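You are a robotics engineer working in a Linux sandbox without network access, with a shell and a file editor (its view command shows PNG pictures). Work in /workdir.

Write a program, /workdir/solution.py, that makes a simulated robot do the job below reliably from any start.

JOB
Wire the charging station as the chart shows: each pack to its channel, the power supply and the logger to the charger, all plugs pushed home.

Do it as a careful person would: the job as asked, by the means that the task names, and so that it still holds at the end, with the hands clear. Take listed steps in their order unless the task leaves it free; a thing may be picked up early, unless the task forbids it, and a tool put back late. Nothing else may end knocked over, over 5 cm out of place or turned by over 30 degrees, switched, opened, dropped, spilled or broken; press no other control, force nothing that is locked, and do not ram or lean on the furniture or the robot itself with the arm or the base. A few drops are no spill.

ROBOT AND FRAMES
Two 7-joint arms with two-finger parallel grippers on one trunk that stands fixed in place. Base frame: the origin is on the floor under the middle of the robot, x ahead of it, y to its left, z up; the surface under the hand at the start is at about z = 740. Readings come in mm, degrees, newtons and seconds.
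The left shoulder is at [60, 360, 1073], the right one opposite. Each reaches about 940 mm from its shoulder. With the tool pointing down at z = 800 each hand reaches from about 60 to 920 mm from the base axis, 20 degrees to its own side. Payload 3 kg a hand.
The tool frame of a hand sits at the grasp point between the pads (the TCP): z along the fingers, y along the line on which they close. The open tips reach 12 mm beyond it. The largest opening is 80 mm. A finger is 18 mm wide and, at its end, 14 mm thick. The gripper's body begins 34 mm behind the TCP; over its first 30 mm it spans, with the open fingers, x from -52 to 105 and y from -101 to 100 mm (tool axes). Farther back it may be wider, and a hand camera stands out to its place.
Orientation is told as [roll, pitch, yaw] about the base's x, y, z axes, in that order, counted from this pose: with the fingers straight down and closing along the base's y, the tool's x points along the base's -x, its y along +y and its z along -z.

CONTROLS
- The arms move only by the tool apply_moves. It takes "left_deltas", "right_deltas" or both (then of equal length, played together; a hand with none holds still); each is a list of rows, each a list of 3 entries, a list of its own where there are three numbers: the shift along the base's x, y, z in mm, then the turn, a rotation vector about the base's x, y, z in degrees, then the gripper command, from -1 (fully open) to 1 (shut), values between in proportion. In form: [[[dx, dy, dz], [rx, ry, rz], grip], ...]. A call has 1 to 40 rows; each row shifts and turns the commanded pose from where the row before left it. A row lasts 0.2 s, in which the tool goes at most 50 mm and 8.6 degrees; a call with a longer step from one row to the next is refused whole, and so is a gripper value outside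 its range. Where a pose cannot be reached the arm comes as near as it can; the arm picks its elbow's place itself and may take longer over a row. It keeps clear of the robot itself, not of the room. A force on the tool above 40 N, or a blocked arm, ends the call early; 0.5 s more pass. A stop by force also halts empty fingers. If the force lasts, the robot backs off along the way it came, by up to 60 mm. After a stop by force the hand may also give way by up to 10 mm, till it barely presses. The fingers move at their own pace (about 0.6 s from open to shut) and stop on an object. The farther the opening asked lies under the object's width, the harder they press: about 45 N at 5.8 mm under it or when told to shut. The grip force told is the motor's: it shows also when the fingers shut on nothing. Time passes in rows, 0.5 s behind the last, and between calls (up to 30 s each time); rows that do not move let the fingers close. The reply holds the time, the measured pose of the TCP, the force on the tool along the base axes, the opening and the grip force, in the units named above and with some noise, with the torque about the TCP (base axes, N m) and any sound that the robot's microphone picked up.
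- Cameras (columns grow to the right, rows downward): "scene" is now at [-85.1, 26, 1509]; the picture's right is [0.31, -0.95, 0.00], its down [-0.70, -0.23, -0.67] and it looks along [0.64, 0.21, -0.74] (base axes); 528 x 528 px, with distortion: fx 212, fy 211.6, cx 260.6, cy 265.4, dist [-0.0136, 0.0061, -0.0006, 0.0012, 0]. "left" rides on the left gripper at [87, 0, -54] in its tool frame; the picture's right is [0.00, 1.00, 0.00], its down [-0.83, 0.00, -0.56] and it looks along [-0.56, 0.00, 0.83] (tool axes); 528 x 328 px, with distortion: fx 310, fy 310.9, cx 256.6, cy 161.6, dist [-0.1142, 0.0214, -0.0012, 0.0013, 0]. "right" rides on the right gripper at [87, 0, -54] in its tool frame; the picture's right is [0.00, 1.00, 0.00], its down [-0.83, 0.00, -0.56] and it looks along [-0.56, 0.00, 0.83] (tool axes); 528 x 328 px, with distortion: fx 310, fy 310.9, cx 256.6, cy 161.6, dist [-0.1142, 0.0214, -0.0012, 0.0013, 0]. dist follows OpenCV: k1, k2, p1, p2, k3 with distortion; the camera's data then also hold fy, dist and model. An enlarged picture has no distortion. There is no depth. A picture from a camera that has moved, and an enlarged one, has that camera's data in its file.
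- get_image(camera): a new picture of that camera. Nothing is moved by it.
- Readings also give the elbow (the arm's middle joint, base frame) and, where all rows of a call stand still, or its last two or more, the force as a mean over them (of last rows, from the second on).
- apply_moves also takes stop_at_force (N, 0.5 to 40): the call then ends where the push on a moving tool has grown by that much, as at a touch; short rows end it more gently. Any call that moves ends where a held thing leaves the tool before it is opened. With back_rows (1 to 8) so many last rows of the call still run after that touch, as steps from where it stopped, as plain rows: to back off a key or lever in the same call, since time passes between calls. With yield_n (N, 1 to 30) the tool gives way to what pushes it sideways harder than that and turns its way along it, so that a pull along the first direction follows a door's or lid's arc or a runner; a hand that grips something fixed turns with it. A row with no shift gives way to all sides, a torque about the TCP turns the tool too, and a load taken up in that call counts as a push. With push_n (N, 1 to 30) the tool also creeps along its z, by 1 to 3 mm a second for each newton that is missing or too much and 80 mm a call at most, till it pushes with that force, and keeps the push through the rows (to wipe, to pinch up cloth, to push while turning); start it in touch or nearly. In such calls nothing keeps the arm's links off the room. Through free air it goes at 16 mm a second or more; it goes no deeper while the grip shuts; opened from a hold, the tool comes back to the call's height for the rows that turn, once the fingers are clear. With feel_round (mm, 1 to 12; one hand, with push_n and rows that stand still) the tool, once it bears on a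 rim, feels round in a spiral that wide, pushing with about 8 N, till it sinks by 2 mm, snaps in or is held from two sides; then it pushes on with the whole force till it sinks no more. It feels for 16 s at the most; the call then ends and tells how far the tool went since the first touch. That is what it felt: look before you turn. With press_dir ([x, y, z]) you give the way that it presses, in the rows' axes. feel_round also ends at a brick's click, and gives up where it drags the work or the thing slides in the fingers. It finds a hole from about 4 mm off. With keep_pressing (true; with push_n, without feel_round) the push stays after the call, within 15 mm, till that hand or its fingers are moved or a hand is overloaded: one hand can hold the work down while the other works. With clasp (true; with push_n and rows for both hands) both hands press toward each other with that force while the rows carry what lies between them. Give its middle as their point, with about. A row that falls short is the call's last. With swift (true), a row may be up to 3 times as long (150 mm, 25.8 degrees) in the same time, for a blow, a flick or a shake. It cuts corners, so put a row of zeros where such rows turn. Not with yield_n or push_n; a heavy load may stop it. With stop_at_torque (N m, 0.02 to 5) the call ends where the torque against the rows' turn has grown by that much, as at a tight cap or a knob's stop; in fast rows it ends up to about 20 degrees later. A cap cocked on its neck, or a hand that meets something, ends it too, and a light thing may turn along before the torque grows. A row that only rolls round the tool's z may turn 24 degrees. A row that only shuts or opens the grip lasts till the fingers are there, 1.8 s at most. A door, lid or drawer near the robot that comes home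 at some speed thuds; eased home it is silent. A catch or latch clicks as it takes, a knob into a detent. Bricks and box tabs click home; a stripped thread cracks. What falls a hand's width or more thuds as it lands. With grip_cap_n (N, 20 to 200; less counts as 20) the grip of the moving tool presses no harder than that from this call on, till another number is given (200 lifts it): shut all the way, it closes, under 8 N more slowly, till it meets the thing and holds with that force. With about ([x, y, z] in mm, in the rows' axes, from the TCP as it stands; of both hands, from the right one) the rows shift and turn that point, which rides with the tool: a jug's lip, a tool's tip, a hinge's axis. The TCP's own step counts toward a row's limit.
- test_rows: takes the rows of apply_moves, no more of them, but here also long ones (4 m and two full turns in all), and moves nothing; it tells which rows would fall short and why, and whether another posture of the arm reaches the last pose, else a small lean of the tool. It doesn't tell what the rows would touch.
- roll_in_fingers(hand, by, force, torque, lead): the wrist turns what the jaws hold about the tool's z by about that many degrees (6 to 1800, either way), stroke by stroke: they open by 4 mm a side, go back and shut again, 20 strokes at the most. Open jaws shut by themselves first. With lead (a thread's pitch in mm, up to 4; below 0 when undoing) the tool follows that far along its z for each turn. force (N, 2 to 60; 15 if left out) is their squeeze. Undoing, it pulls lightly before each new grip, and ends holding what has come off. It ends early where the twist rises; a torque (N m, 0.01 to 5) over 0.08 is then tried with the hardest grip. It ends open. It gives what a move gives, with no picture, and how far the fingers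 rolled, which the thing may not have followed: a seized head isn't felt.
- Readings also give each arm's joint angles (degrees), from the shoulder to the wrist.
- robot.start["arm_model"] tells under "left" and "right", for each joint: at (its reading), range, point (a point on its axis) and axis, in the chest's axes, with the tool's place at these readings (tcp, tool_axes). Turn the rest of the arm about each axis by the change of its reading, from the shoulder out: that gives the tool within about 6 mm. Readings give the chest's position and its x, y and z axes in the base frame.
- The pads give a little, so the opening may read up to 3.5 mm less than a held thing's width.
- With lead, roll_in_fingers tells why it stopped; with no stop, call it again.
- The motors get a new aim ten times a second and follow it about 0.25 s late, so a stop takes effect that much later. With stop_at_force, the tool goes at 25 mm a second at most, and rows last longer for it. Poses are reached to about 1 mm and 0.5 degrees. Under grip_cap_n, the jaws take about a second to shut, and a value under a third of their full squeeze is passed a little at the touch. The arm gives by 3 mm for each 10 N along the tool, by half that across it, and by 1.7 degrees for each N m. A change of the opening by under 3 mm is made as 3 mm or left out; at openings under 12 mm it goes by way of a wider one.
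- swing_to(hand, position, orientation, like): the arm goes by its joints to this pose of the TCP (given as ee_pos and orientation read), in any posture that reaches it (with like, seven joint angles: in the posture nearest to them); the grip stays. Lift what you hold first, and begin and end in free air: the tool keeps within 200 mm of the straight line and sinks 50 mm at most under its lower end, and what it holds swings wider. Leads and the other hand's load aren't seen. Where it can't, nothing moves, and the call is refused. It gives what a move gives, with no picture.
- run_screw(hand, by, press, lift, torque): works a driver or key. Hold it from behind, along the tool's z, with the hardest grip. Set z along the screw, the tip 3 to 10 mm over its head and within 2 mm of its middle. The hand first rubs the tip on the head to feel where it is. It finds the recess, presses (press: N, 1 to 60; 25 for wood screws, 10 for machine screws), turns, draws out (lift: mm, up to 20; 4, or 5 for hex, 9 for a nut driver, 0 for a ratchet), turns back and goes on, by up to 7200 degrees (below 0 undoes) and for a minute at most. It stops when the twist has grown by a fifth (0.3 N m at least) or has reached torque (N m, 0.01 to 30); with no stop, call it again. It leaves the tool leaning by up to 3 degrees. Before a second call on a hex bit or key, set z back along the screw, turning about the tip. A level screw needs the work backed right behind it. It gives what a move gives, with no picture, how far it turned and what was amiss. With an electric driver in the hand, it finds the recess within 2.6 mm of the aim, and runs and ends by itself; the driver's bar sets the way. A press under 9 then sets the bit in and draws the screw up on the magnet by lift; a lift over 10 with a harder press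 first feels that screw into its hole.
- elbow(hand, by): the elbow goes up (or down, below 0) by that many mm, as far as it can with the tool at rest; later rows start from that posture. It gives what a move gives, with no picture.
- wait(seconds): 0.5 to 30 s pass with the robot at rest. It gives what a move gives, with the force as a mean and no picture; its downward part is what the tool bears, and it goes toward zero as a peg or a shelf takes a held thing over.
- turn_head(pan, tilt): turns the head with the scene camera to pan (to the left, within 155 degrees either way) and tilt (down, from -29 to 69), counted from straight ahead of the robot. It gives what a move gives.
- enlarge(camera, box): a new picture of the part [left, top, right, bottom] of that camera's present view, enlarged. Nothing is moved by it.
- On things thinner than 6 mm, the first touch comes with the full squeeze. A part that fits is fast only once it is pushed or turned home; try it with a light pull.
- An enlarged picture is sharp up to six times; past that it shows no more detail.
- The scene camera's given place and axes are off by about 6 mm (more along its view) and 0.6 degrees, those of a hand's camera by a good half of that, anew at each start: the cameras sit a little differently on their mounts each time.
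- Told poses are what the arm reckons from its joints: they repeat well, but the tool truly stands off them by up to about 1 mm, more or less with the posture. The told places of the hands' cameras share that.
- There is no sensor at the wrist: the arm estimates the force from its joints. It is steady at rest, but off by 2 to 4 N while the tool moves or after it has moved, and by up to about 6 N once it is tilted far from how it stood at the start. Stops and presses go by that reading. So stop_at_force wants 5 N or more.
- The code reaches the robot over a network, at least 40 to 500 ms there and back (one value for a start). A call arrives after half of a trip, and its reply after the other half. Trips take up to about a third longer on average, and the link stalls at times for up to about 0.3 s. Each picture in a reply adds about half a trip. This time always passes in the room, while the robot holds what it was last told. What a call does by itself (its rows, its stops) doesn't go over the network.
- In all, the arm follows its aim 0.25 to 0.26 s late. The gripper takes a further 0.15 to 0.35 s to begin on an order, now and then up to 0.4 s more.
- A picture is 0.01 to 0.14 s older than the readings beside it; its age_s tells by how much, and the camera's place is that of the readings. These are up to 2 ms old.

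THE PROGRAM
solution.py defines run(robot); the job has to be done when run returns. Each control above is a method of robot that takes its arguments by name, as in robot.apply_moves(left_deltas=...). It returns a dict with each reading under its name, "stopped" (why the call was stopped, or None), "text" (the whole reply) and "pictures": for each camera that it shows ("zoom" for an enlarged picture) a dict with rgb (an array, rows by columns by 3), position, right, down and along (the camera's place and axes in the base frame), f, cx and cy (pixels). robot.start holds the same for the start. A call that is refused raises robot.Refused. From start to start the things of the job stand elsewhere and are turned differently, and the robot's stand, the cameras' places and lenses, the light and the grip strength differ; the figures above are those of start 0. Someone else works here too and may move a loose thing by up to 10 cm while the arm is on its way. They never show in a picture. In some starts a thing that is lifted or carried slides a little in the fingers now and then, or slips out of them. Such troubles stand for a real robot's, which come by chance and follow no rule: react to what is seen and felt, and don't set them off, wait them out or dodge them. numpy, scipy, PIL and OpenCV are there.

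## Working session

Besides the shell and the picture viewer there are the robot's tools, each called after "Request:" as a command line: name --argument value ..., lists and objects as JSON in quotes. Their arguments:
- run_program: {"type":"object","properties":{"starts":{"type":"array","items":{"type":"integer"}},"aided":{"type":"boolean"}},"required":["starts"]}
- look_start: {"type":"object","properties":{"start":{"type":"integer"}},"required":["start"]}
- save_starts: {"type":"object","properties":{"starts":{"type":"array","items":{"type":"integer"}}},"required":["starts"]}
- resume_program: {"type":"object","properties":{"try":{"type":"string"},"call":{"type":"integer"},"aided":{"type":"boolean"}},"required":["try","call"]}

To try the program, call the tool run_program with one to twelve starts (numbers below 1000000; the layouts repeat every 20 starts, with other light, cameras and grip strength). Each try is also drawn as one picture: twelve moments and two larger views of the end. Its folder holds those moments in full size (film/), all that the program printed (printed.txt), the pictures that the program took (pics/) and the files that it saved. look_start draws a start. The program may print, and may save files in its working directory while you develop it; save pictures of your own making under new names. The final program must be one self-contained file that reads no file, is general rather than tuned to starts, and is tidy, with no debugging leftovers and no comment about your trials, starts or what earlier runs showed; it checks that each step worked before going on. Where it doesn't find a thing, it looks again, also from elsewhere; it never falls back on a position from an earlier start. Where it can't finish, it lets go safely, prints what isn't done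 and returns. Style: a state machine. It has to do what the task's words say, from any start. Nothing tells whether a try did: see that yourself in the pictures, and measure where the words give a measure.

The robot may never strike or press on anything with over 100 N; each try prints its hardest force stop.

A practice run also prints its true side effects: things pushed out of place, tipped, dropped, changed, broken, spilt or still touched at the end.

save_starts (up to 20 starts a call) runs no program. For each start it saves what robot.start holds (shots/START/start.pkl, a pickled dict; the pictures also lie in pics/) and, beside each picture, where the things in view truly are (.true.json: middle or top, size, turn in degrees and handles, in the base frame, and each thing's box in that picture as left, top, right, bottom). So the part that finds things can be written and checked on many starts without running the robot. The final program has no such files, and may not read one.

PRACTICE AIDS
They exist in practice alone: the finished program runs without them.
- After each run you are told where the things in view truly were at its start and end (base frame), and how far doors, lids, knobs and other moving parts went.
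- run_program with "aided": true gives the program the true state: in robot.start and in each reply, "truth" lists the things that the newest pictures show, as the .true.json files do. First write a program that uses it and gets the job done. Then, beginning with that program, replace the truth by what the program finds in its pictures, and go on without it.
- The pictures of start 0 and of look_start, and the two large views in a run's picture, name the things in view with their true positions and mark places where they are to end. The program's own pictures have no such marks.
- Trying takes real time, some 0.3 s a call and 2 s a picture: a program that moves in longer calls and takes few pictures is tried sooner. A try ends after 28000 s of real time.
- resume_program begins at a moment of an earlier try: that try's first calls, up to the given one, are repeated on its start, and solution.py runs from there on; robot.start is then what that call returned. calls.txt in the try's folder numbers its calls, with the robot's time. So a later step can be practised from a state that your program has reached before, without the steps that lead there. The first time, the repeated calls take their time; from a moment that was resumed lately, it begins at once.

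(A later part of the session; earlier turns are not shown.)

```bash
cd /workdir && cat solution.py | tail -60 && cat dump.py tools_m.py && cat ba1.py && ls runs/007_start20 runs/007_start20/pics
```

```text
import numpy as np, pickle, time
from scipy.spatial.transform import Rotation as Rot
R0=np.diag([-1.,1,-1])
def ori(o): return Rot.from_euler('xyz',o,degrees=True).as_matrix()@R0
def G(w): return float(np.clip(1-w/40,-1,1))
class A:
    def __init__(s,robot):
        s.r=robot; s.last=robot.start; s.log=[]; s.g={'left':-1,'right':-1}
    def pose(s,h): return np.array(s.last[h+'_ee_pos']),ori(s.last[h+'_orientation'])
    def show(s,h,tag):
        l=s.last
        extra=[x for x in l['text'].split('\n') if not x.startswith(('t:','left_','right_','chest','head')) and 'joints allow' not in x]
        print(tag,l[h+'_ee_pos'],l[h+'_orientation'],'w',l[h+'_width'],l[h+'_finger_force'],'F',l[h+'_wrist_force'],l['stopped'],extra)
    def rows(s,h,rows,tag='rows',**kw):
        s.last=s.r.apply_moves(**{h+'_deltas':rows},**kw); s.show(h,tag); return s.last
    def go(s,h,p,o,w=None,step=40,hold=2,**kw):
        if w is not None: s.g[h]=G(w)
        g=s.g[h]
        p0,Ra=s.pose(h); d=np.array(p,float)-p0
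        rv=Rot.from_matrix(ori(o)@Ra.T).as_rotvec(degrees=True)
        n=int(max(1,np.ceil(np.linalg.norm(d)/step),np.ceil(np.linalg.norm(rv)/7)))
        return s.rows(h,[[(d/n).tolist(),(rv/n).tolist(),g]]*n+[[[0,0,0],[0,0,0],g]]*hold,'go %s'%np.round(p,1),**kw)
    def fine(s,h,p,o,tol=0.35):
        for k in range(4):
            if np.linalg.norm(s.pose(h)[0]-p)<tol: break
            s.go(h,p,o)
    def grip(s,h,w,**kw):
        s.g[h]=G(w); return s.rows(h,[[[0,0,0],[0,0,0],s.g[h]]]*3,'grip',**kw)
    def zoom(s,name,h,box=None):
        r=s.r.enlarge(camera=h,box=box) if box else s.r.get_image(camera=h)
        s.log.append((name,r,s.last)); return r
    def near(s,r,P):
        t=min([t for t in r['truth'] if 'plug' in t['name']],key=lambda t:np.linalg.norm(np.array(t['centre'])-P)); print('   truth',t); return t
def run(robot):
    a=A(robot)
    P={'left':np.array([470,570,1030.]),'right':np.array([470,-340,1030.])}
    D={h:P[h]-a.pose(h)[0] for h in P}; n=int(max(np.linalg.norm(d) for d in D.values())/45)+1
    a.last=robot.apply_moves(**{h+'_deltas':[[(D[h]/n).tolist(),[0,0,0],-1]]*n for h in P})
    r=a.zoom('full','scene'); c=r['pictures']['scene']
    T=[t['centre'] for t in r['truth'] if 'plug' in t['name']]
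    x=max(t[0] for t in T)+40; y=np.mean([t['centre'][1] for t in r['truth'] if 'lead' in t['name']])
    def tile(name,Q,size):
        d=np.array(Q)-c['position']; z=d@c['along']; u=c['cx']+c['f']*(d@c['right'])/z; v=c['cy']+c['f']*(d@c['down'])/z
        w=max(44,size/2*c['f']/z); a.zoom(name,'scene',[int(u-w),int(v-w),int(u+w),int(v+w)])
    tile('all',(x,y,800),900)
    tile('t0',(x-170,y+190,740),480); tile('t1',(x-170,y-190,740),480)
    tile('chart',(x+180,y,910),420)
    pickle.dump(a.log,open('log.pkl','wb'))
import pickle,sys,cv2,os
run=sys.argv[1]
L=pickle.load(open(run+'/log.pkl','rb'))
os.makedirs('tmp/x',exist_ok=True)
for e in L:
    n,r=e[0],e[1]
    for c,p in r['pictures'].items(): cv2.imwrite(f'tmp/x/{n}.png',p['rgb'][:,:,::-1])
import cv2, numpy as np, sys
def montage(files,out,cols=2,scale=1.0,labels=True):
    ims=[]
    for f in files:
        im=cv2.imread(f) if isinstance(f,str) else f
        if scale!=1: im=cv2.resize(im,None,fx=scale,fy=scale,interpolation=cv2.INTER_CUBIC if scale>1 else cv2.INTER_AREA)
        im=im.copy()
        if labels and isinstance(f,str): cv2.putText(im,f[-28:],(3,12),cv2.FONT_HERSHEY_SIMPLEX,0.4,(0,255,255),1)
        ims.append(im)
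    h=max(i.shape[0] for i in ims); w=max(i.shape[1] for i in ims)
    rows=(len(ims)+cols-1)//cols
    M=np.zeros((rows*h,cols*w,3),np.uint8)
    for k,i in enumerate(ims):
        M[(k//cols)*h:(k//cols)*h+i.shape[0],(k%cols)*w:(k%cols)*w+i.shape[1]]=i
    cv2.imwrite(out,M)
if __name__=='__main__':
    montage(sys.argv[4:],sys.argv[1],int(sys.argv[2]),float(sys.argv[3]))
import pickle,numpy as np,cv2,copy
from geo import *
from m2 import toolview,ori
from scipy.optimize import least_squares
np.set_printoptions(precision=2,suppress=True)
L=pickle.load(open('runs/006_start0/log.pkl','rb'))
V={e[0]:View(list(e[1]['pictures'].values())[0]) for e in L if e[0].startswith('cal')}
def mod(v,x):
    w=copy.copy(v); w.pos=v.pos+v.R@x[:3]; w.R=v.R@Rot.from_rotvec(np.radians(x[3:6])).as_matrix(); return w
X=np.array([2.4,-2.67,0.42,0.23,-0.07,-0.4])
obs=[]
for n,v in V.items():
    for k in range(12):
        P=np.array([749,174.4+OFFS[k],772.3])
        r=find_socket(mod(v,X),P,[0,1,0],KINDS[k],3)
        if r and r[1]>0.4: obs.append((n,k,mod(v,X).project(r[0]),r[1]))
print(len(obs))
def res(x):
    P=x[6:9]+OFFS[:,None]*np.array([-np.sin(x[9]/57.3),np.cos(x[9]/57.3),0]); out=[]
    W={n:mod(v,x) for n,v in V.items()}
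    for n,k,uv,s in obs: out+=list((W[n].project(P[k])-uv)*160/W[n].f/0.15)
    return np.r_[out,x[:3]/3,x[3:6]/0.35]
r=least_squares(res,np.r_[X,749,174,772,0],loss='soft_l1')
print(r.x)
e=r.fun[:-6].reshape(-1,2)*0.15
for n in V:
    ee=np.array([x for o,x in zip(obs,e) if o[0]==n])
    if len(ee): print(n,len(ee),ee.mean(0),ee.std(0))
pts=[]
for n,rr,l in L:
    if n.startswith('fing'):
        w=mod(toolview(list(rr['pictures'].values())[0],l,'left'),r.x)
        for side in(-1,1):
            P,s=find_pad(w,side,l['left_width']); print(n,l['left_width'],P,round(P[1]-side*l['left_width']/2,2),round(s,2)); pts.append((w,w.project(P),side,l['left_width']))
rf=least_squares(lambda x:np.concatenate([(w.project([x[0],side*(wd/2+x[1])+x[3],x[2]])-uv)*100/w.f for w,uv,side,wd in pts]),[9,8.3,8.5,0])
print(rf.x,rf.fun)
runs/007_start20:
calls.txt
film
film.png
log.pkl
pics
printed.txt
solution.py

runs/007_start20/pics:
000_left.json
000_left.png
000_right.json
000_right.png
000_scene.json
000_scene.png
002_scene.json
002_scene.png
003_zoom.json
003_zoom.png
004_zoom.json
004_zoom.png
005_zoom.json
005_zoom.png
006_zoom.json
006_zoom.png
```

```bash
cd /workdir && python3 tools_m.py tmp/a.png 3 1.0 runs/007_start20/pics/002_scene.png runs/007_start20/pics/003_zoom.png runs/007_start20/pics/006_zoom.png runs/007_start20/pics/004_zoom.png runs/007_start20/pics/005_zoom.png runs/007_start21/pics/004_zoom.png && cat m2.py && cat runs/007_start20/pics/004_zoom.json
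```

```text
import pickle,numpy as np,cv2,copy
from geo import *
from m1 import grid
R0=np.diag([-1.,1,-1])
CAM=np.array([87,0,-54.])
def ori(o): return Rot.from_euler('xyz',o,degrees=True).as_matrix()@R0
def toolview(p,last,h):
    v=View(p); R=ori(last[h+'_orientation']); t=np.array(last[h+'_ee_pos'])
    w=copy.copy(v); w.pos=R.T@(v.pos-t); w.R=R.T@v.R; return w
if __name__=='__main__':
    np.set_printoptions(precision=4,suppress=True)
    ims=[]
    L=pickle.load(open('runs/003_start0/log.pkl','rb'))
    for n,r,l in L:
        if n in('fingf-1','fing0','fing0.5','fing1'):
            w=toolview(list(r['pictures'].values())[0],l,'right'); print(n,w.pos,w.R.T.ravel(),l['right_width'])
            ims.append(grid(w.plane([9,0,0],[0,1,0],[0,0,1],(-65,65),(-12,20),0.1),(-65,65),(-12,20),0.1,5))
    L=pickle.load(open('runs/005_start0/log.pkl','rb'))
    for n,r,l in L:
        if n in('y1_open','y1_up'):
            w=toolview(list(r['pictures'].values())[0],l,'left'); print(n,w.pos,w.R.T.ravel(),l['left_width'])
            ims.append(grid(w.plane([9,0,0],[0,1,0],[0,0,1],(-65,65),(-12,20),0.1),(-65,65),(-12,20),0.1,5))
    cv2.imwrite('tmp/a.png',np.vstack(ims)[:,:,::-1])
    P=[];Rr=[]
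    for s in range(20):
        d=pickle.load(open(f'shots/{s}/start.pkl','rb'))
        for h in('left','right'):
            w=toolview(d['pictures'][h],d,h); P.append(w.pos); Rr.append(w.R.T.ravel())
    print(np.mean(P,0),np.std(P,0),np.mean(Rr,0),np.std(Rr,0))
{"position": [-87.0, 25.6, 1506.2], "right": [0.3153, -0.949, 0.0], "down": [-0.7228, -0.2401, -0.648], "along": [0.615, 0.2043, -0.7616], "f": 1168.1, "cx": 367.6, "cy": 350.6, "age_s": 0.031}
```

View /workdir/tmp/a.png

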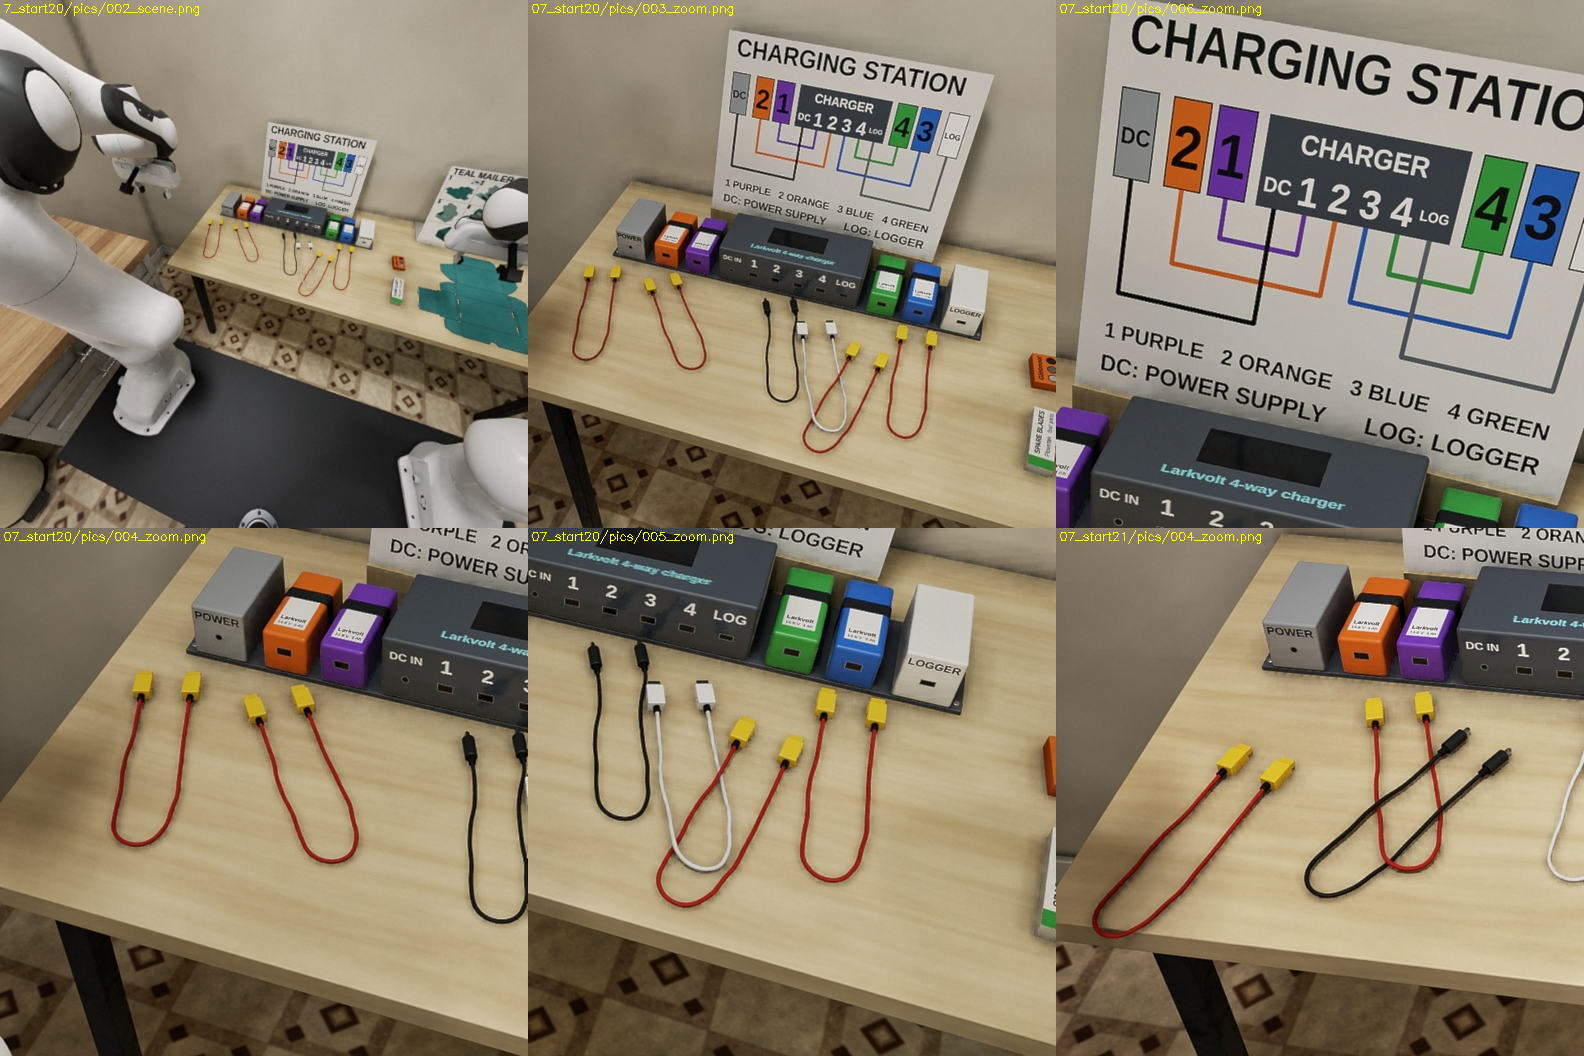

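```bash
cd /workdir && python3 - <<'E'
import pickle,json,glob
for r in ['004','005','006']:
    L=pickle.load(open(f'runs/{r}_start0/log.pkl','rb')); print(r,[e[0] for e in L])
import numpy as np
for s in range(20):
    T=json.load(open(glob.glob(f'shots/{s}/pics/*scene.true.json')[0]))
    T=T if isinstance(T,list) else T.get('things',T)
    print(s,sorted(set(round(t['centre'][2]) for t in T if 'plug' in t['name'])),end='; ')
print(T[:3])
E
sed -n '/^def run/,$p' runs/006_start0/solution.py
```

```text
004 ['ytop_full', 'ytop', 'wtop_full', 'wtop', 'btop_full', 'btop', 'yside_full', 'yside', 'bside_full', 'bside', 'wside_full', 'wside', 'sock480_full', 'sock480', 'sock420_full', 'sock420', 'sock360_full', 'sock360', 'sock300_full', 'sock300', 'sock240_full', 'sock240', 'sock180_full', 'sock180', 'sock120_full', 'sock120', 'sock60_full', 'sock60', 'sock0_full', 'sock0', 'sock-60_full', 'sock-60', 'hand1z_full', 'hand1z', 'hand2z_full', 'hand2z']
005 ['y1_pre', 'y1_open', 'y1_shut', 'y1_up', 'y1_before', 'y1_at', 'y1_in', 'y1_after', 'y2_pre', 'y2_open', 'y2_shut', 'y2_up', 'y2_before', 'y2_at', 'y2_in', 'y2_after', 'w1_pre', 'w1_open', 'w1_shut', 'w1_up', 'w1_before', 'w1_at', 'w1_in', 'w1_after']
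006 ['fing80', 'fingfull80', 'fing50', 'fingfull50', 'fing30', 'fingfull30', 'cal0', 'calz0', 'cal1', 'calz1', 'cal2', 'calz2', 'cal3', 'calz3', 'cal4', 'calz4', 'cal5', 'calz5', 'cal6', 'calz6', 'cal7', 'calz7', 'cal8', 'calz8', 'cal9', 'calz9', 'cal10', 'calz10', 'mis-18_pre', 'mis-18_open', 'mis-18_shut', 'mis-18_up', 'mis-18_upf', 'mis30_pre', 'mis30_open', 'mis30_shut', 'mis30_up', 'mis30_upf', 'high_pre', 'high_open', 'high_shut', 'high_up', 'high_upf', 'in', 'in', 'in', 'in', 'in', 'in', 'in', 'in', 'end']
0 [746]; 1 [746]; 2 [746]; 3 [746]; 4 [746]; 5 [746]; 6 [746]; 7 [746]; 8 [746]; 9 [746]; 10 [746]; 11 [746]; 12 [746]; 13 [746]; 14 [746]; 15 [746]; 16 [746]; 17 [746]; 18 [746, 747]; 19 [746]; [{'name': 'black power lead', 'centre': [559.0, 89.0, 743.0], 'corners': [[474.0, 90.0, 742.0], [664.0, 63.0, 746.0], [637.0, 102.0, 746.0], [480.0, 117.0, 742.0]], 'top_z': 746.0, 'box': [266, 248, 290, 284]}, {'name': 'black power plug', 'centre': [656.0, 116.0, 746.0], 'size': [12.0, 12.0, 36.0], 'yaw': -55.0, 'tilt': 90, 'foot_top_z': [740.0, 752.0]}, {'name': 'black power plug', 'centre': [684.0, 77.0, 746.0], 'size': [12.0, 12.0, 36.0], 'yaw': -55.0, 'tilt': 90, 'foot_top_z': [740.0, 752.0], 'box': [284, 242, 289, 249]}]
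def run(robot):
    a=A(robot); h='left'
    a.go('right',(500,-330,1000),(0,0,0))
    try:
        for w in (80,50,30):
            a.go(h,(480,330,860),(0,0,0),w=w,hold=6); a.zoom('fing%d'%w,h,[84,216,444,328]); a.zoom('fingfull%d'%w,h)
        for tilt in (0,15):
            a.go(h,(480,330,765),(0,-tilt,0),w=26)
            a.rows(h,[[[0,0,-0.6],[0,0,0],a.g[h]]]*38,'TOUCH',stop_at_force=6)
        a.go(h,(480,330,860),(0,0,0),w=80)
        k=0
        for (p,o) in [((690,340,830),(0,-15,0)),((690,260,830),(0,-15,0)),((690,340,830),(0,-15,0)),((690,300,850),(0,-15,35)),((690,300,850),(0,-15,-35)),((700,300,860),(0,10,0)),((690,300,800),(0,-28,0)),((640,300,880),(0,-15,0)),((680,300,850),(25,-15,0)),((680,300,850),(-25,-15,0)),((660,300,810),(0,-15,0))]:
            a.go(h,p,o); a.zoom('cal%d'%k,h); a.zoom('calz%d'%k,h,[132,100,396,264]); k+=1
        C=np.array([687,526,746.])
        for mis in (-18,30):
            P,o,d=pick(a,h,C,'mis%d'%mis,mis=mis,w=40)
            P=P+[-25,0,0]
            a.go(h,P+[0,0,1],o,step=10,stop_at_force=8); a.grip(h,30); a.go(h,P+[0,0,60],o); C=P+7*U(o[2])
        P,o,d=pick(a,h,C,'high',z=16.5); print(d)
        o=(0,-15,0); Q=np.array([749-17-7-4,399.4,772.3+10.5])
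        a.go(h,Q+[-10,0,30],o)
        for off in [(0,-1.6),(0,1.6),(1.6,0),(-1.6,0),(0,1.1),(1.1,0),(0,-1.1),(-1.1,0),(0,0)]:
            poke(a,h,Q+[0,off[0],off[1]],o,str(off))
            if a.pose(h)[0][0]>Q[0]+9:
                truth(a,h,Q,'in')
                for k in range(14):
                    l=a.rows(h,[[[-1,0,0],[0,0,0],a.g[h]]]*1+[[[0,0,0],[0,0,0],a.g[h]]]*2,'pull')
                    if a.pose(h)[0][0]<Q[0]+5: break
            a.go(h,Q+[0,off[0],off[1]],o,step=5)
        a.zoom('end',h,[190,228,330,328])
    finally:
        pickle.dump(a.log,open('log.pkl','wb'))
```

Request:
run_program --starts '[30,31,32,33,34,35,36,37,38,39]' --aided true

```text
start 30: the program ran to its end; ended at 2 s after 6 calls; force stops 0; side effects: none; picture: runs/008_start30/film.png
truly, at the start (base frame, mm): black power lead middle [490.0, 165.0, 744.0]; black power plug middle [619.0, 167.0, 746.0], turned -99.0 degrees; black power plug middle [599.0, 115.0, 746.0], turned -101.0 degrees; red charging lead middle [485.0, 336.0, 743.0]; yellow charging plug middle [586.0, 405.0, 746.0], turned -67.0 degrees; yellow charging plug middle [605.0, 361.0, 746.0], turned -67.0 degrees; red charging lead middle [554.0, 327.0, 746.0]; yellow charging plug middle [665.0, 370.0, 746.0], turned -79.0 degrees; yellow charging plug middle [674.0, 323.0, 746.0], turned -79.0 degrees; red charging lead middle [444.0, 39.0, 743.0]; yellow charging plug middle [564.0, 62.0, 746.0], turned -90.0 degrees; yellow charging plug middle [564.0, 14.0, 746.0], turned -90.0 degrees; red charging lead middle [555.0, -50.0, 743.0]; yellow charging plug middle [670.0, -6.0, 746.0], turned -80.0 degrees; yellow charging plug middle [678.0, -53.0, 746.0], turned -80.0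 degrees; white data lead middle [568.0, 186.0, 743.0]
truly, at the end (base frame, mm): black power lead middle [490.0, 165.0, 744.0]; black power plug middle [619.0, 167.0, 746.0], turned -99.0 degrees; black power plug middle [599.0, 115.0, 746.0], turned -101.0 degrees; red charging lead middle [485.0, 336.0, 743.0]; yellow charging plug middle [586.0, 405.0, 746.0], turned -67.0 degrees; yellow charging plug middle [605.0, 361.0, 746.0], turned -67.0 degrees; red charging lead middle [554.0, 327.0, 746.0]; yellow charging plug middle [665.0, 370.0, 746.0], turned -79.0 degrees; yellow charging plug middle [674.0, 323.0, 746.0], turned -79.0 degrees; red charging lead middle [444.0, 39.0, 743.0]; yellow charging plug middle [564.0, 62.0, 746.0], turned -90.0 degrees; yellow charging plug middle [564.0, 14.0, 746.0], turned -90.0 degrees; red charging lead middle [555.0, -50.0, 743.0]; yellow charging plug middle [670.0, -6.0, 746.0], turned -80.0 degrees; yellow charging plug middle [678.0, -53.0, 746.0], turned -80.0 degrees; white data lead middle [568.0, 186.0, 743.0]

start 31: the program ran to its end; ended at 4 s after 6 calls; force stops 0; side effects: none; picture: runs/008_start31/film.png
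truly, at the start (base frame, mm): black power lead middle [528.0, 183.0, 743.0]; black power plug middle [651.0, 172.0, 746.0], turned -106.0 degrees; black power plug middle [637.0, 126.0, 746.0], turned -106.0 degrees; red charging lead middle [506.0, 436.0, 743.0]; yellow charging plug middle [629.0, 429.0, 746.0], turned -105.0 degrees; yellow charging plug middle [616.0, 382.0, 746.0], turned -105.0 degrees; red charging lead middle [592.0, 267.0, 743.0]; yellow charging plug middle [702.0, 321.0, 746.0], turned -75.0 degrees; yellow charging plug middle [715.0, 275.0, 746.0], turned -75.0 degrees; red charging lead middle [504.0, 53.0, 743.0]; yellow charging plug middle [622.0, 19.0, 746.0], turned -117.0 degrees; yellow charging plug middle [599.0, -24.0, 746.0], turned -118.0 degrees; red charging lead middle [542.0, -102.0, 743.0]; yellow charging plug middle [656.0, -148.0, 746.0], turned -123.0 degrees; yellow charging plug middle [629.0, -188.0, 746.0], turned -123.0 degrees; white data lead middle [608.0, 83.0, 743.0]
truly, at the end (base frame, mm): black power lead middle [528.0, 183.0, 743.0]; black power plug middle [651.0, 172.0, 746.0], turned -106.0 degrees; black power plug middle [637.0, 126.0, 746.0], turned -106.0 degrees; red charging lead middle [506.0, 436.0, 743.0]; yellow charging plug middle [629.0, 429.0, 746.0], turned -105.0 degrees; yellow charging plug middle [616.0, 382.0, 746.0], turned -105.0 degrees; red charging lead middle [592.0, 267.0, 743.0]; yellow charging plug middle [702.0, 321.0, 746.0], turned -75.0 degrees; yellow charging plug middle [715.0, 275.0, 746.0], turned -75.0 degrees; red charging lead middle [504.0, 53.0, 743.0]; yellow charging plug middle [622.0, 19.0, 746.0], turned -117.0 degrees; yellow charging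 plug middle [599.0, -24.0, 746.0], turned -118.0 degrees; red charging lead middle [542.0, -102.0, 743.0]; yellow charging plug middle [656.0, -148.0, 746.0], turned -123.0 degrees; yellow charging plug middle [629.0, -188.0, 746.0], turned -123.0 degrees; white data lead middle [608.0, 83.0, 743.0]

start 32: the program ran to its end; ended at 5 s after 6 calls; force stops 0; side effects: none; picture: runs/008_start32/film.png
truly, at the start (base frame, mm): black power lead middle [608.0, 252.0, 743.0]; black power plug middle [731.0, 245.0, 746.0], turned -104.0 degrees; black power plug middle [719.0, 198.0, 746.0], turned -104.0 degrees; red charging lead middle [545.0, 472.0, 743.0]; yellow charging plug middle [662.0, 512.0, 746.0], turned -82.0 degrees; yellow charging plug middle [668.0, 464.0, 746.0], turned -82.0 degrees; red charging lead middle [488.0, 315.0, 743.0]; yellow charging plug middle [607.0, 348.0, 746.0], turned -86.0 degrees; yellow charging plug middle [610.0, 300.0, 746.0], turned -87.0 degrees; red charging lead middle [548.0, -66.0, 743.0]; yellow charging plug middle [640.0, 17.0, 746.0], turned -59.0 degrees; yellow charging plug middle [665.0, -26.0, 746.0], turned -60.0 degrees; red charging lead middle [599.0, 16.0, 743.0]; yellow charging plug middle [716.0, 53.0, 746.0], turned -84.0 degrees; yellow charging plug middle [722.0, 5.0, 746.0], turned -84.0 degrees; white data lead middle [504.0, 153.0, 743.0]
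truly, at the end (base frame, mm): black power lead middle [608.0, 252.0, 743.0]; black power plug middle [731.0, 245.0, 746.0], turned -104.0 degrees; black power plug middle [719.0, 198.0, 746.0], turned -104.0 degrees; red charging lead middle [545.0, 472.0, 743.0]; yellow charging plug middle [662.0, 512.0, 746.0], turned -82.0 degrees; yellow charging plug middle [668.0, 464.0, 746.0], turned -82.0 degrees; red charging lead middle [488.0, 315.0, 743.0]; yellow charging plug middle [607.0, 348.0, 746.0], turned -86.0 degrees; yellow charging plug middle [610.0, 300.0, 746.0], turned -87.0 degrees; red charging lead middle [548.0, -66.0, 743.0]; yellow charging plug middle [640.0, 17.0, 746.0], turned -59.0 degrees; yellow charging plug middle [665.0, -26.0, 746.0], turned -60.0 degrees; red charging lead middle [599.0, 16.0, 743.0]; yellow charging plug middle [716.0, 53.0, 746.0], turned -84.0 degrees; yellow charging plug middle [722.0, 5.0, 746.0], turned -84.0 degrees; white data lead middle [504.0, 153.0, 743.0]

start 33: the program ran to its end; ended at 4 s after 6 calls; force stops 0; side effects: none; picture: runs/008_start33/film.png
truly, at the start (base frame, mm): black power lead middle [458.0, 194.0, 743.0]; black power plug middle [578.0, 226.0, 746.0], turned -86.0 degrees; black power plug middle [581.0, 178.0, 746.0], turned -86.0 degrees; red charging lead middle [405.0, 369.0, 743.0]; yellow charging plug middle [526.0, 394.0, 746.0], turned -89.0 degrees; yellow charging plug middle [526.0, 346.0, 746.0], turned -89.0 degrees; red charging lead middle [467.0, 310.0, 743.0]; yellow charging plug middle [587.0, 337.0, 746.0], turned -89.0 degrees; yellow charging plug middle [588.0, 289.0, 746.0], turned -89.0 degrees; red charging lead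 middle [413.0, -12.0, 743.0]; yellow charging plug middle [536.0, -23.0, 746.0], turned -107.0 degrees; yellow charging plug middle [522.0, -69.0, 746.0], turned -107.0 degrees; red charging lead middle [471.0, -135.0, 743.0]; yellow charging plug middle [588.0, -98.0, 746.0], turned -84.0 degrees; yellow charging plug middle [593.0, -146.0, 746.0], turned -84.0 degrees; white data lead middle [494.0, 14.0, 743.0]
truly, at the end (base frame, mm): black power lead middle [458.0, 194.0, 743.0]; black power plug middle [578.0, 226.0, 746.0], turned -86.0 degrees; black power plug middle [581.0, 178.0, 746.0], turned -86.0 degrees; red charging lead middle [405.0, 369.0, 743.0]; yellow charging plug middle [526.0, 394.0, 746.0], turned -89.0 degrees; yellow charging plug middle [526.0, 346.0, 746.0], turned -89.0 degrees; red charging lead middle [467.0, 310.0, 743.0]; yellow charging plug middle [587.0, 337.0, 746.0], turned -89.0 degrees; yellow charging plug middle [588.0, 289.0, 746.0], turned -89.0 degrees; red charging lead middle [413.0, -12.0, 743.0]; yellow charging plug middle [536.0, -23.0, 746.0], turned -107.0 degrees; yellow charging plug middle [522.0, -69.0, 746.0], turned -107.0 degrees; red charging lead middle [471.0, -135.0, 743.0]; yellow charging plug middle [588.0, -98.0, 746.0], turned -84.0 degrees; yellow charging plug middle [593.0, -146.0, 746.0], turned -84.0 degrees; white data lead middle [494.0, 14.0, 743.0]

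start 34: the program ran to its end; ended at 4 s after 6 calls; force stops 0; side effects: none; picture: runs/008_start34/film.png
truly, at the start (base frame, mm): black power lead middle [477.0, 322.0, 743.0]; black power plug middle [600.0, 319.0, 746.0], turned -103.0 degrees; black power plug middle [590.0, 272.0, 746.0], turned -103.0 degrees; red charging lead middle [493.0, 601.0, 743.0]; yellow charging plug middle [612.0, 570.0, 746.0], turned -116.0 degrees; yellow charging plug middle [591.0, 526.0, 746.0], turned -116.0 degrees; red charging lead middle [491.0, 440.0, 743.0]; yellow charging plug middle [613.0, 455.0, 746.0], turned -94.0 degrees; yellow charging plug middle [609.0, 408.0, 746.0], turned -94.0 degrees; red charging lead middle [476.0, 75.0, 744.0]; yellow charging plug middle [597.0, 76.0, 746.0], turned -103.0 degrees; yellow charging plug middle [591.0, 28.0, 746.0], turned -103.0 degrees; red charging lead middle [382.0, -72.0, 743.0]; yellow charging plug middle [497.0, -30.0, 746.0], turned -81.0 degrees; yellow charging plug middle [505.0, -77.0, 746.0], turned -81.0 degrees; white data lead middle [442.0, 100.0, 743.0]
truly, at the end (base frame, mm): black power lead middle [477.0, 322.0, 743.0]; black power plug middle [600.0, 319.0, 746.0], turned -103.0 degrees; black power plug middle [590.0, 272.0, 746.0], turned -103.0 degrees; red charging lead middle [493.0, 601.0, 743.0]; yellow charging plug middle [612.0, 570.0, 746.0], turned -116.0 degrees; yellow charging plug middle [591.0, 526.0, 746.0], turned -116.0 degrees; red charging lead middle [491.0, 440.0, 743.0]; yellow charging plug middle [613.0, 455.0, 746.0], turned -94.0 degrees; yellow charging plug middle [609.0, 408.0, 746.0], turned -94.0 degrees; red charging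 lead middle [476.0, 75.0, 744.0]; yellow charging plug middle [597.0, 76.0, 746.0], turned -103.0 degrees; yellow charging plug middle [591.0, 28.0, 746.0], turned -103.0 degrees; red charging lead middle [382.0, -72.0, 743.0]; yellow charging plug middle [497.0, -30.0, 746.0], turned -81.0 degrees; yellow charging plug middle [505.0, -77.0, 746.0], turned -81.0 degrees; white data lead middle [442.0, 100.0, 743.0]

start 35: the program ran to its end; ended at 5 s after 6 calls; force stops 0; side effects: none; picture: runs/008_start35/film.png
truly, at the start (base frame, mm): black power lead middle [420.0, 333.0, 743.0]; black power plug middle [541.0, 307.0, 746.0], turned -113.0 degrees; black power plug middle [521.0, 262.0, 746.0], turned -111.0 degrees; red charging lead middle [398.0, 471.0, 743.0]; yellow charging plug middle [505.0, 532.0, 746.0], turned -71.0 degrees; yellow charging plug middle [520.0, 487.0, 746.0], turned -71.0 degrees; red charging lead middle [376.0, 314.0, 745.0]; yellow charging plug middle [474.0, 392.0, 746.0], turned -58.0 degrees; yellow charging plug middle [490.0, 352.0, 746.0], turned -58.0 degrees; red charging lead middle [368.0, 99.0, 743.0]; yellow charging plug middle [490.0, 84.0, 746.0], turned -109.0 degrees; yellow charging plug middle [475.0, 38.0, 746.0], turned -109.0 degrees; red charging lead middle [434.0, -111.0, 743.0]; yellow charging plug middle [535.0, -41.0, 746.0], turned -66.0 degrees; yellow charging plug middle [554.0, -85.0, 746.0], turned -66.0 degrees; white data lead middle [378.0, 173.0, 743.0]
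truly, at the end (base frame, mm): black power lead middle [420.0, 333.0, 743.0]; black power plug middle [541.0, 307.0, 746.0], turned -113.0 degrees; black power plug middle [521.0, 262.0, 746.0], turned -111.0 degrees; red charging lead middle [398.0, 471.0, 743.0]; yellow charging plug middle [505.0, 532.0, 746.0], turned -71.0 degrees; yellow charging plug middle [520.0, 487.0, 746.0], turned -71.0 degrees; red charging lead middle [376.0, 314.0, 745.0]; yellow charging plug middle [474.0, 392.0, 746.0], turned -58.0 degrees; yellow charging plug middle [490.0, 352.0, 746.0], turned -58.0 degrees; red charging lead middle [368.0, 99.0, 743.0]; yellow charging plug middle [490.0, 84.0, 746.0], turned -109.0 degrees; yellow charging plug middle [475.0, 38.0, 746.0], turned -109.0 degrees; red charging lead middle [434.0, -111.0, 743.0]; yellow charging plug middle [535.0, -41.0, 746.0], turned -66.0 degrees; yellow charging plug middle [554.0, -85.0, 746.0], turned -66.0 degrees; white data lead middle [378.0, 173.0, 743.0]

start 36: the program ran to its end; ended at 2 s after 6 calls; force stops 0; side effects: none; picture: runs/008_start36/film.png
truly, at the start (base frame, mm): black power lead middle [519.0, 167.0, 743.0]; black power plug middle [643.0, 170.0, 746.0], turned -100.0 degrees; black power plug middle [634.0, 123.0, 746.0], turned -100.0 degrees; red charging lead middle [575.0, 482.0, 743.0]; yellow charging plug middle [698.0, 480.0, 746.0], turned -102.0 degrees; yellow charging plug middle [688.0, 433.0, 746.0], turned -102.0 degrees; red charging lead middle [610.0, 262.0, 743.0]; yellow charging plug middle [728.0, 298.0, 746.0], turned -84.0 degrees; yellow charging plug middle [732.0, 250.0, 746.0], turned -84.0 degrees; red charging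 lead middle [614.0, -109.0, 746.0]; yellow charging plug middle [706.0, -29.0, 746.0], turned -63.0 degrees; yellow charging plug middle [728.0, -72.0, 746.0], turned -63.0 degrees; red charging lead middle [512.0, -86.0, 743.0]; yellow charging plug middle [635.0, -82.0, 746.0], turned -100.0 degrees; yellow charging plug middle [627.0, -130.0, 746.0], turned -100.0 degrees; white data lead middle [611.0, 84.0, 743.0]
truly, at the end (base frame, mm): black power lead middle [519.0, 167.0, 743.0]; black power plug middle [643.0, 170.0, 746.0], turned -100.0 degrees; black power plug middle [634.0, 123.0, 746.0], turned -100.0 degrees; red charging lead middle [575.0, 482.0, 743.0]; yellow charging plug middle [698.0, 480.0, 746.0], turned -102.0 degrees; yellow charging plug middle [688.0, 433.0, 746.0], turned -102.0 degrees; red charging lead middle [610.0, 262.0, 743.0]; yellow charging plug middle [728.0, 298.0, 746.0], turned -84.0 degrees; yellow charging plug middle [732.0, 250.0, 746.0], turned -84.0 degrees; red charging lead middle [614.0, -109.0, 746.0]; yellow charging plug middle [706.0, -29.0, 746.0], turned -63.0 degrees; yellow charging plug middle [728.0, -72.0, 746.0], turned -63.0 degrees; red charging lead middle [512.0, -86.0, 743.0]; yellow charging plug middle [635.0, -82.0, 746.0], turned -100.0 degrees; yellow charging plug middle [627.0, -130.0, 746.0], turned -100.0 degrees; white data lead middle [611.0, 84.0, 743.0]

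start 37: the program ran to its end; ended at 4 s after 6 calls; force stops 0; side effects: none; picture: runs/008_start37/film.png
truly, at the start (base frame, mm): black power lead middle [530.0, 179.0, 743.0]; black power plug middle [653.0, 169.0, 746.0], turned -105.0 degrees; black power plug middle [640.0, 123.0, 746.0], turned -105.0 degrees; red charging lead middle [498.0, 494.0, 743.0]; yellow charging plug middle [616.0, 459.0, 746.0], turned -118.0 degrees; yellow charging plug middle [593.0, 417.0, 746.0], turned -118.0 degrees; red charging lead middle [553.0, 305.0, 743.0]; yellow charging plug middle [670.0, 343.0, 746.0], turned -83.0 degrees; yellow charging plug middle [676.0, 295.0, 746.0], turned -83.0 degrees; red charging lead middle [595.0, 26.0, 743.0]; yellow charging plug middle [718.0, 31.0, 746.0], turned -99.0 degrees; yellow charging plug middle [711.0, -17.0, 746.0], turned -99.0 degrees; red charging lead middle [493.0, -26.0, 743.0]; yellow charging plug middle [615.0, -43.0, 746.0], turned -109.0 degrees; yellow charging plug middle [599.0, -88.0, 746.0], turned -109.0 degrees; white data lead middle [581.0, 104.0, 744.0]
truly, at the end (base frame, mm): black power lead middle [530.0, 179.0, 743.0]; black power plug middle [653.0, 169.0, 746.0], turned -105.0 degrees; black power plug middle [640.0, 123.0, 746.0], turned -105.0 degrees; red charging lead middle [498.0, 494.0, 743.0]; yellow charging plug middle [616.0, 459.0, 746.0], turned -118.0 degrees; yellow charging plug middle [593.0, 417.0, 746.0], turned -118.0 degrees; red charging lead middle [553.0, 305.0, 743.0]; yellow charging plug middle [670.0, 343.0, 746.0], turned -83.0 degrees; yellow charging plug middle [676.0, 295.0, 746.0], turned -83.0 degrees; red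 charging lead middle [595.0, 26.0, 743.0]; yellow charging plug middle [718.0, 31.0, 746.0], turned -99.0 degrees; yellow charging plug middle [711.0, -17.0, 746.0], turned -99.0 degrees; red charging lead middle [493.0, -26.0, 743.0]; yellow charging plug middle [615.0, -43.0, 746.0], turned -109.0 degrees; yellow charging plug middle [599.0, -88.0, 746.0], turned -109.0 degrees; white data lead middle [581.0, 104.0, 744.0]

start 38: the program ran to its end; ended at 4 s after 6 calls; force stops 0; side effects: none; picture: runs/008_start38/film.png
truly, at the start (base frame, mm): black power lead middle [513.0, 169.0, 744.0]; black power plug middle [627.0, 202.0, 747.0], turned 108.0 degrees; black power plug middle [633.0, 168.0, 746.0], turned 85.0 degrees; red charging lead middle [398.0, 379.0, 742.0]; yellow charging plug middle [521.0, 383.0, 746.0], turned -99.0 degrees; yellow charging plug middle [513.0, 336.0, 746.0], turned -99.0 degrees; red charging lead middle [524.0, 274.0, 743.0]; yellow charging plug middle [628.0, 339.0, 746.0], turned -69.0 degrees; yellow charging plug middle [645.0, 295.0, 746.0], turned -69.0 degrees; red charging lead middle [483.0, -94.0, 745.0]; yellow charging plug middle [566.0, -5.0, 746.0], turned -56.0 degrees; yellow charging plug middle [598.0, -45.0, 746.0], turned -59.0 degrees; red charging lead middle [511.0, -139.0, 744.0]; yellow charging plug middle [630.0, -170.0, 746.0], turned -117.0 degrees; yellow charging plug middle [609.0, -213.0, 746.0], turned -117.0 degrees; white data lead middle [540.0, 107.0, 744.0]
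truly, at the end (base frame, mm): black power lead middle [513.0, 169.0, 744.0]; black power plug middle [627.0, 202.0, 747.0], turned 108.0 degrees; black power plug middle [633.0, 168.0, 746.0], turned 85.0 degrees; red charging lead middle [398.0, 379.0, 742.0]; yellow charging plug middle [521.0, 383.0, 746.0], turned -99.0 degrees; yellow charging plug middle [513.0, 336.0, 746.0], turned -99.0 degrees; red charging lead middle [524.0, 274.0, 743.0]; yellow charging plug middle [628.0, 339.0, 746.0], turned -69.0 degrees; yellow charging plug middle [645.0, 295.0, 746.0], turned -69.0 degrees; red charging lead middle [483.0, -94.0, 745.0]; yellow charging plug middle [566.0, -5.0, 746.0], turned -56.0 degrees; yellow charging plug middle [598.0, -45.0, 746.0], turned -59.0 degrees; red charging lead middle [511.0, -139.0, 744.0]; yellow charging plug middle [630.0, -170.0, 746.0], turned -117.0 degrees; yellow charging plug middle [609.0, -213.0, 746.0], turned -117.0 degrees; white data lead middle [540.0, 107.0, 744.0]

start 39: the program ran to its end; ended at 3 s after 6 calls; force stops 0; side effects: none; picture: runs/008_start39/film.png
truly, at the start (base frame, mm): black power lead middle [559.0, 89.0, 743.0]; black power plug middle [656.0, 116.0, 746.0], turned -55.0 degrees; black power plug middle [684.0, 77.0, 746.0], turned -55.0 degrees; red charging lead middle [471.0, 431.0, 743.0]; yellow charging plug middle [593.0, 421.0, 746.0], turned -106.0 degrees; yellow charging plug middle [580.0, 375.0, 746.0], turned -106.0 degrees; red charging lead middle [442.0, 277.0, 743.0]; yellow charging plug middle [560.0, 312.0, 746.0], turned -85.0 degrees; yellow charging plug middle [565.0, 264.0, 746.0], turned -85.0 degrees; red charging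 lead middle [461.0, -34.0, 744.0]; yellow charging plug middle [584.0, -38.0, 746.0], turned -103.0 degrees; yellow charging plug middle [572.0, -86.0, 746.0], turned -102.0 degrees; red charging lead middle [535.0, -95.0, 743.0]; yellow charging plug middle [655.0, -68.0, 746.0], turned -89.0 degrees; yellow charging plug middle [656.0, -116.0, 746.0], turned -89.0 degrees; white data lead middle [466.0, 51.0, 743.0]
truly, at the end (base frame, mm): black power lead middle [559.0, 89.0, 743.0]; black power plug middle [656.0, 116.0, 746.0], turned -55.0 degrees; black power plug middle [684.0, 77.0, 746.0], turned -55.0 degrees; red charging lead middle [471.0, 431.0, 743.0]; yellow charging plug middle [593.0, 421.0, 746.0], turned -106.0 degrees; yellow charging plug middle [580.0, 375.0, 746.0], turned -106.0 degrees; red charging lead middle [442.0, 277.0, 743.0]; yellow charging plug middle [560.0, 312.0, 746.0], turned -85.0 degrees; yellow charging plug middle [565.0, 264.0, 746.0], turned -85.0 degrees; red charging lead middle [461.0, -34.0, 744.0]; yellow charging plug middle [584.0, -38.0, 746.0], turned -103.0 degrees; yellow charging plug middle [572.0, -86.0, 746.0], turned -102.0 degrees; red charging lead middle [535.0, -95.0, 743.0]; yellow charging plug middle [655.0, -68.0, 746.0], turned -89.0 degrees; yellow charging plug middle [656.0, -116.0, 746.0], turned -89.0 degrees; white data lead middle [466.0, 51.0, 743.0]
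```

```bash
cd /workdir && python3 dump.py runs/004_start0 && python3 tools_m.py tmp/a.png 3 1.0 tmp/x/ytop.png tmp/x/wtop.png tmp/x/btop.png tmp/x/yside.png tmp/x/wside.png tmp/x/bside.png tmp/x/hand1z.png tmp/x/hand2z.png tmp/x/sock180_full.png && python3 dump.py runs/005_start0 && python3 tools_m.py tmp/b.png 3 1.0 tmp/x/y1_pre.png tmp/x/y1_up.png tmp/x/y1_before.png tmp/x/y1_at.png tmp/x/y1_in.png tmp/x/y1_after.png tmp/x/w1_pre.png tmp/x/w1_up.png tmp/x/w1_before.png
```

```text
(no output)
```

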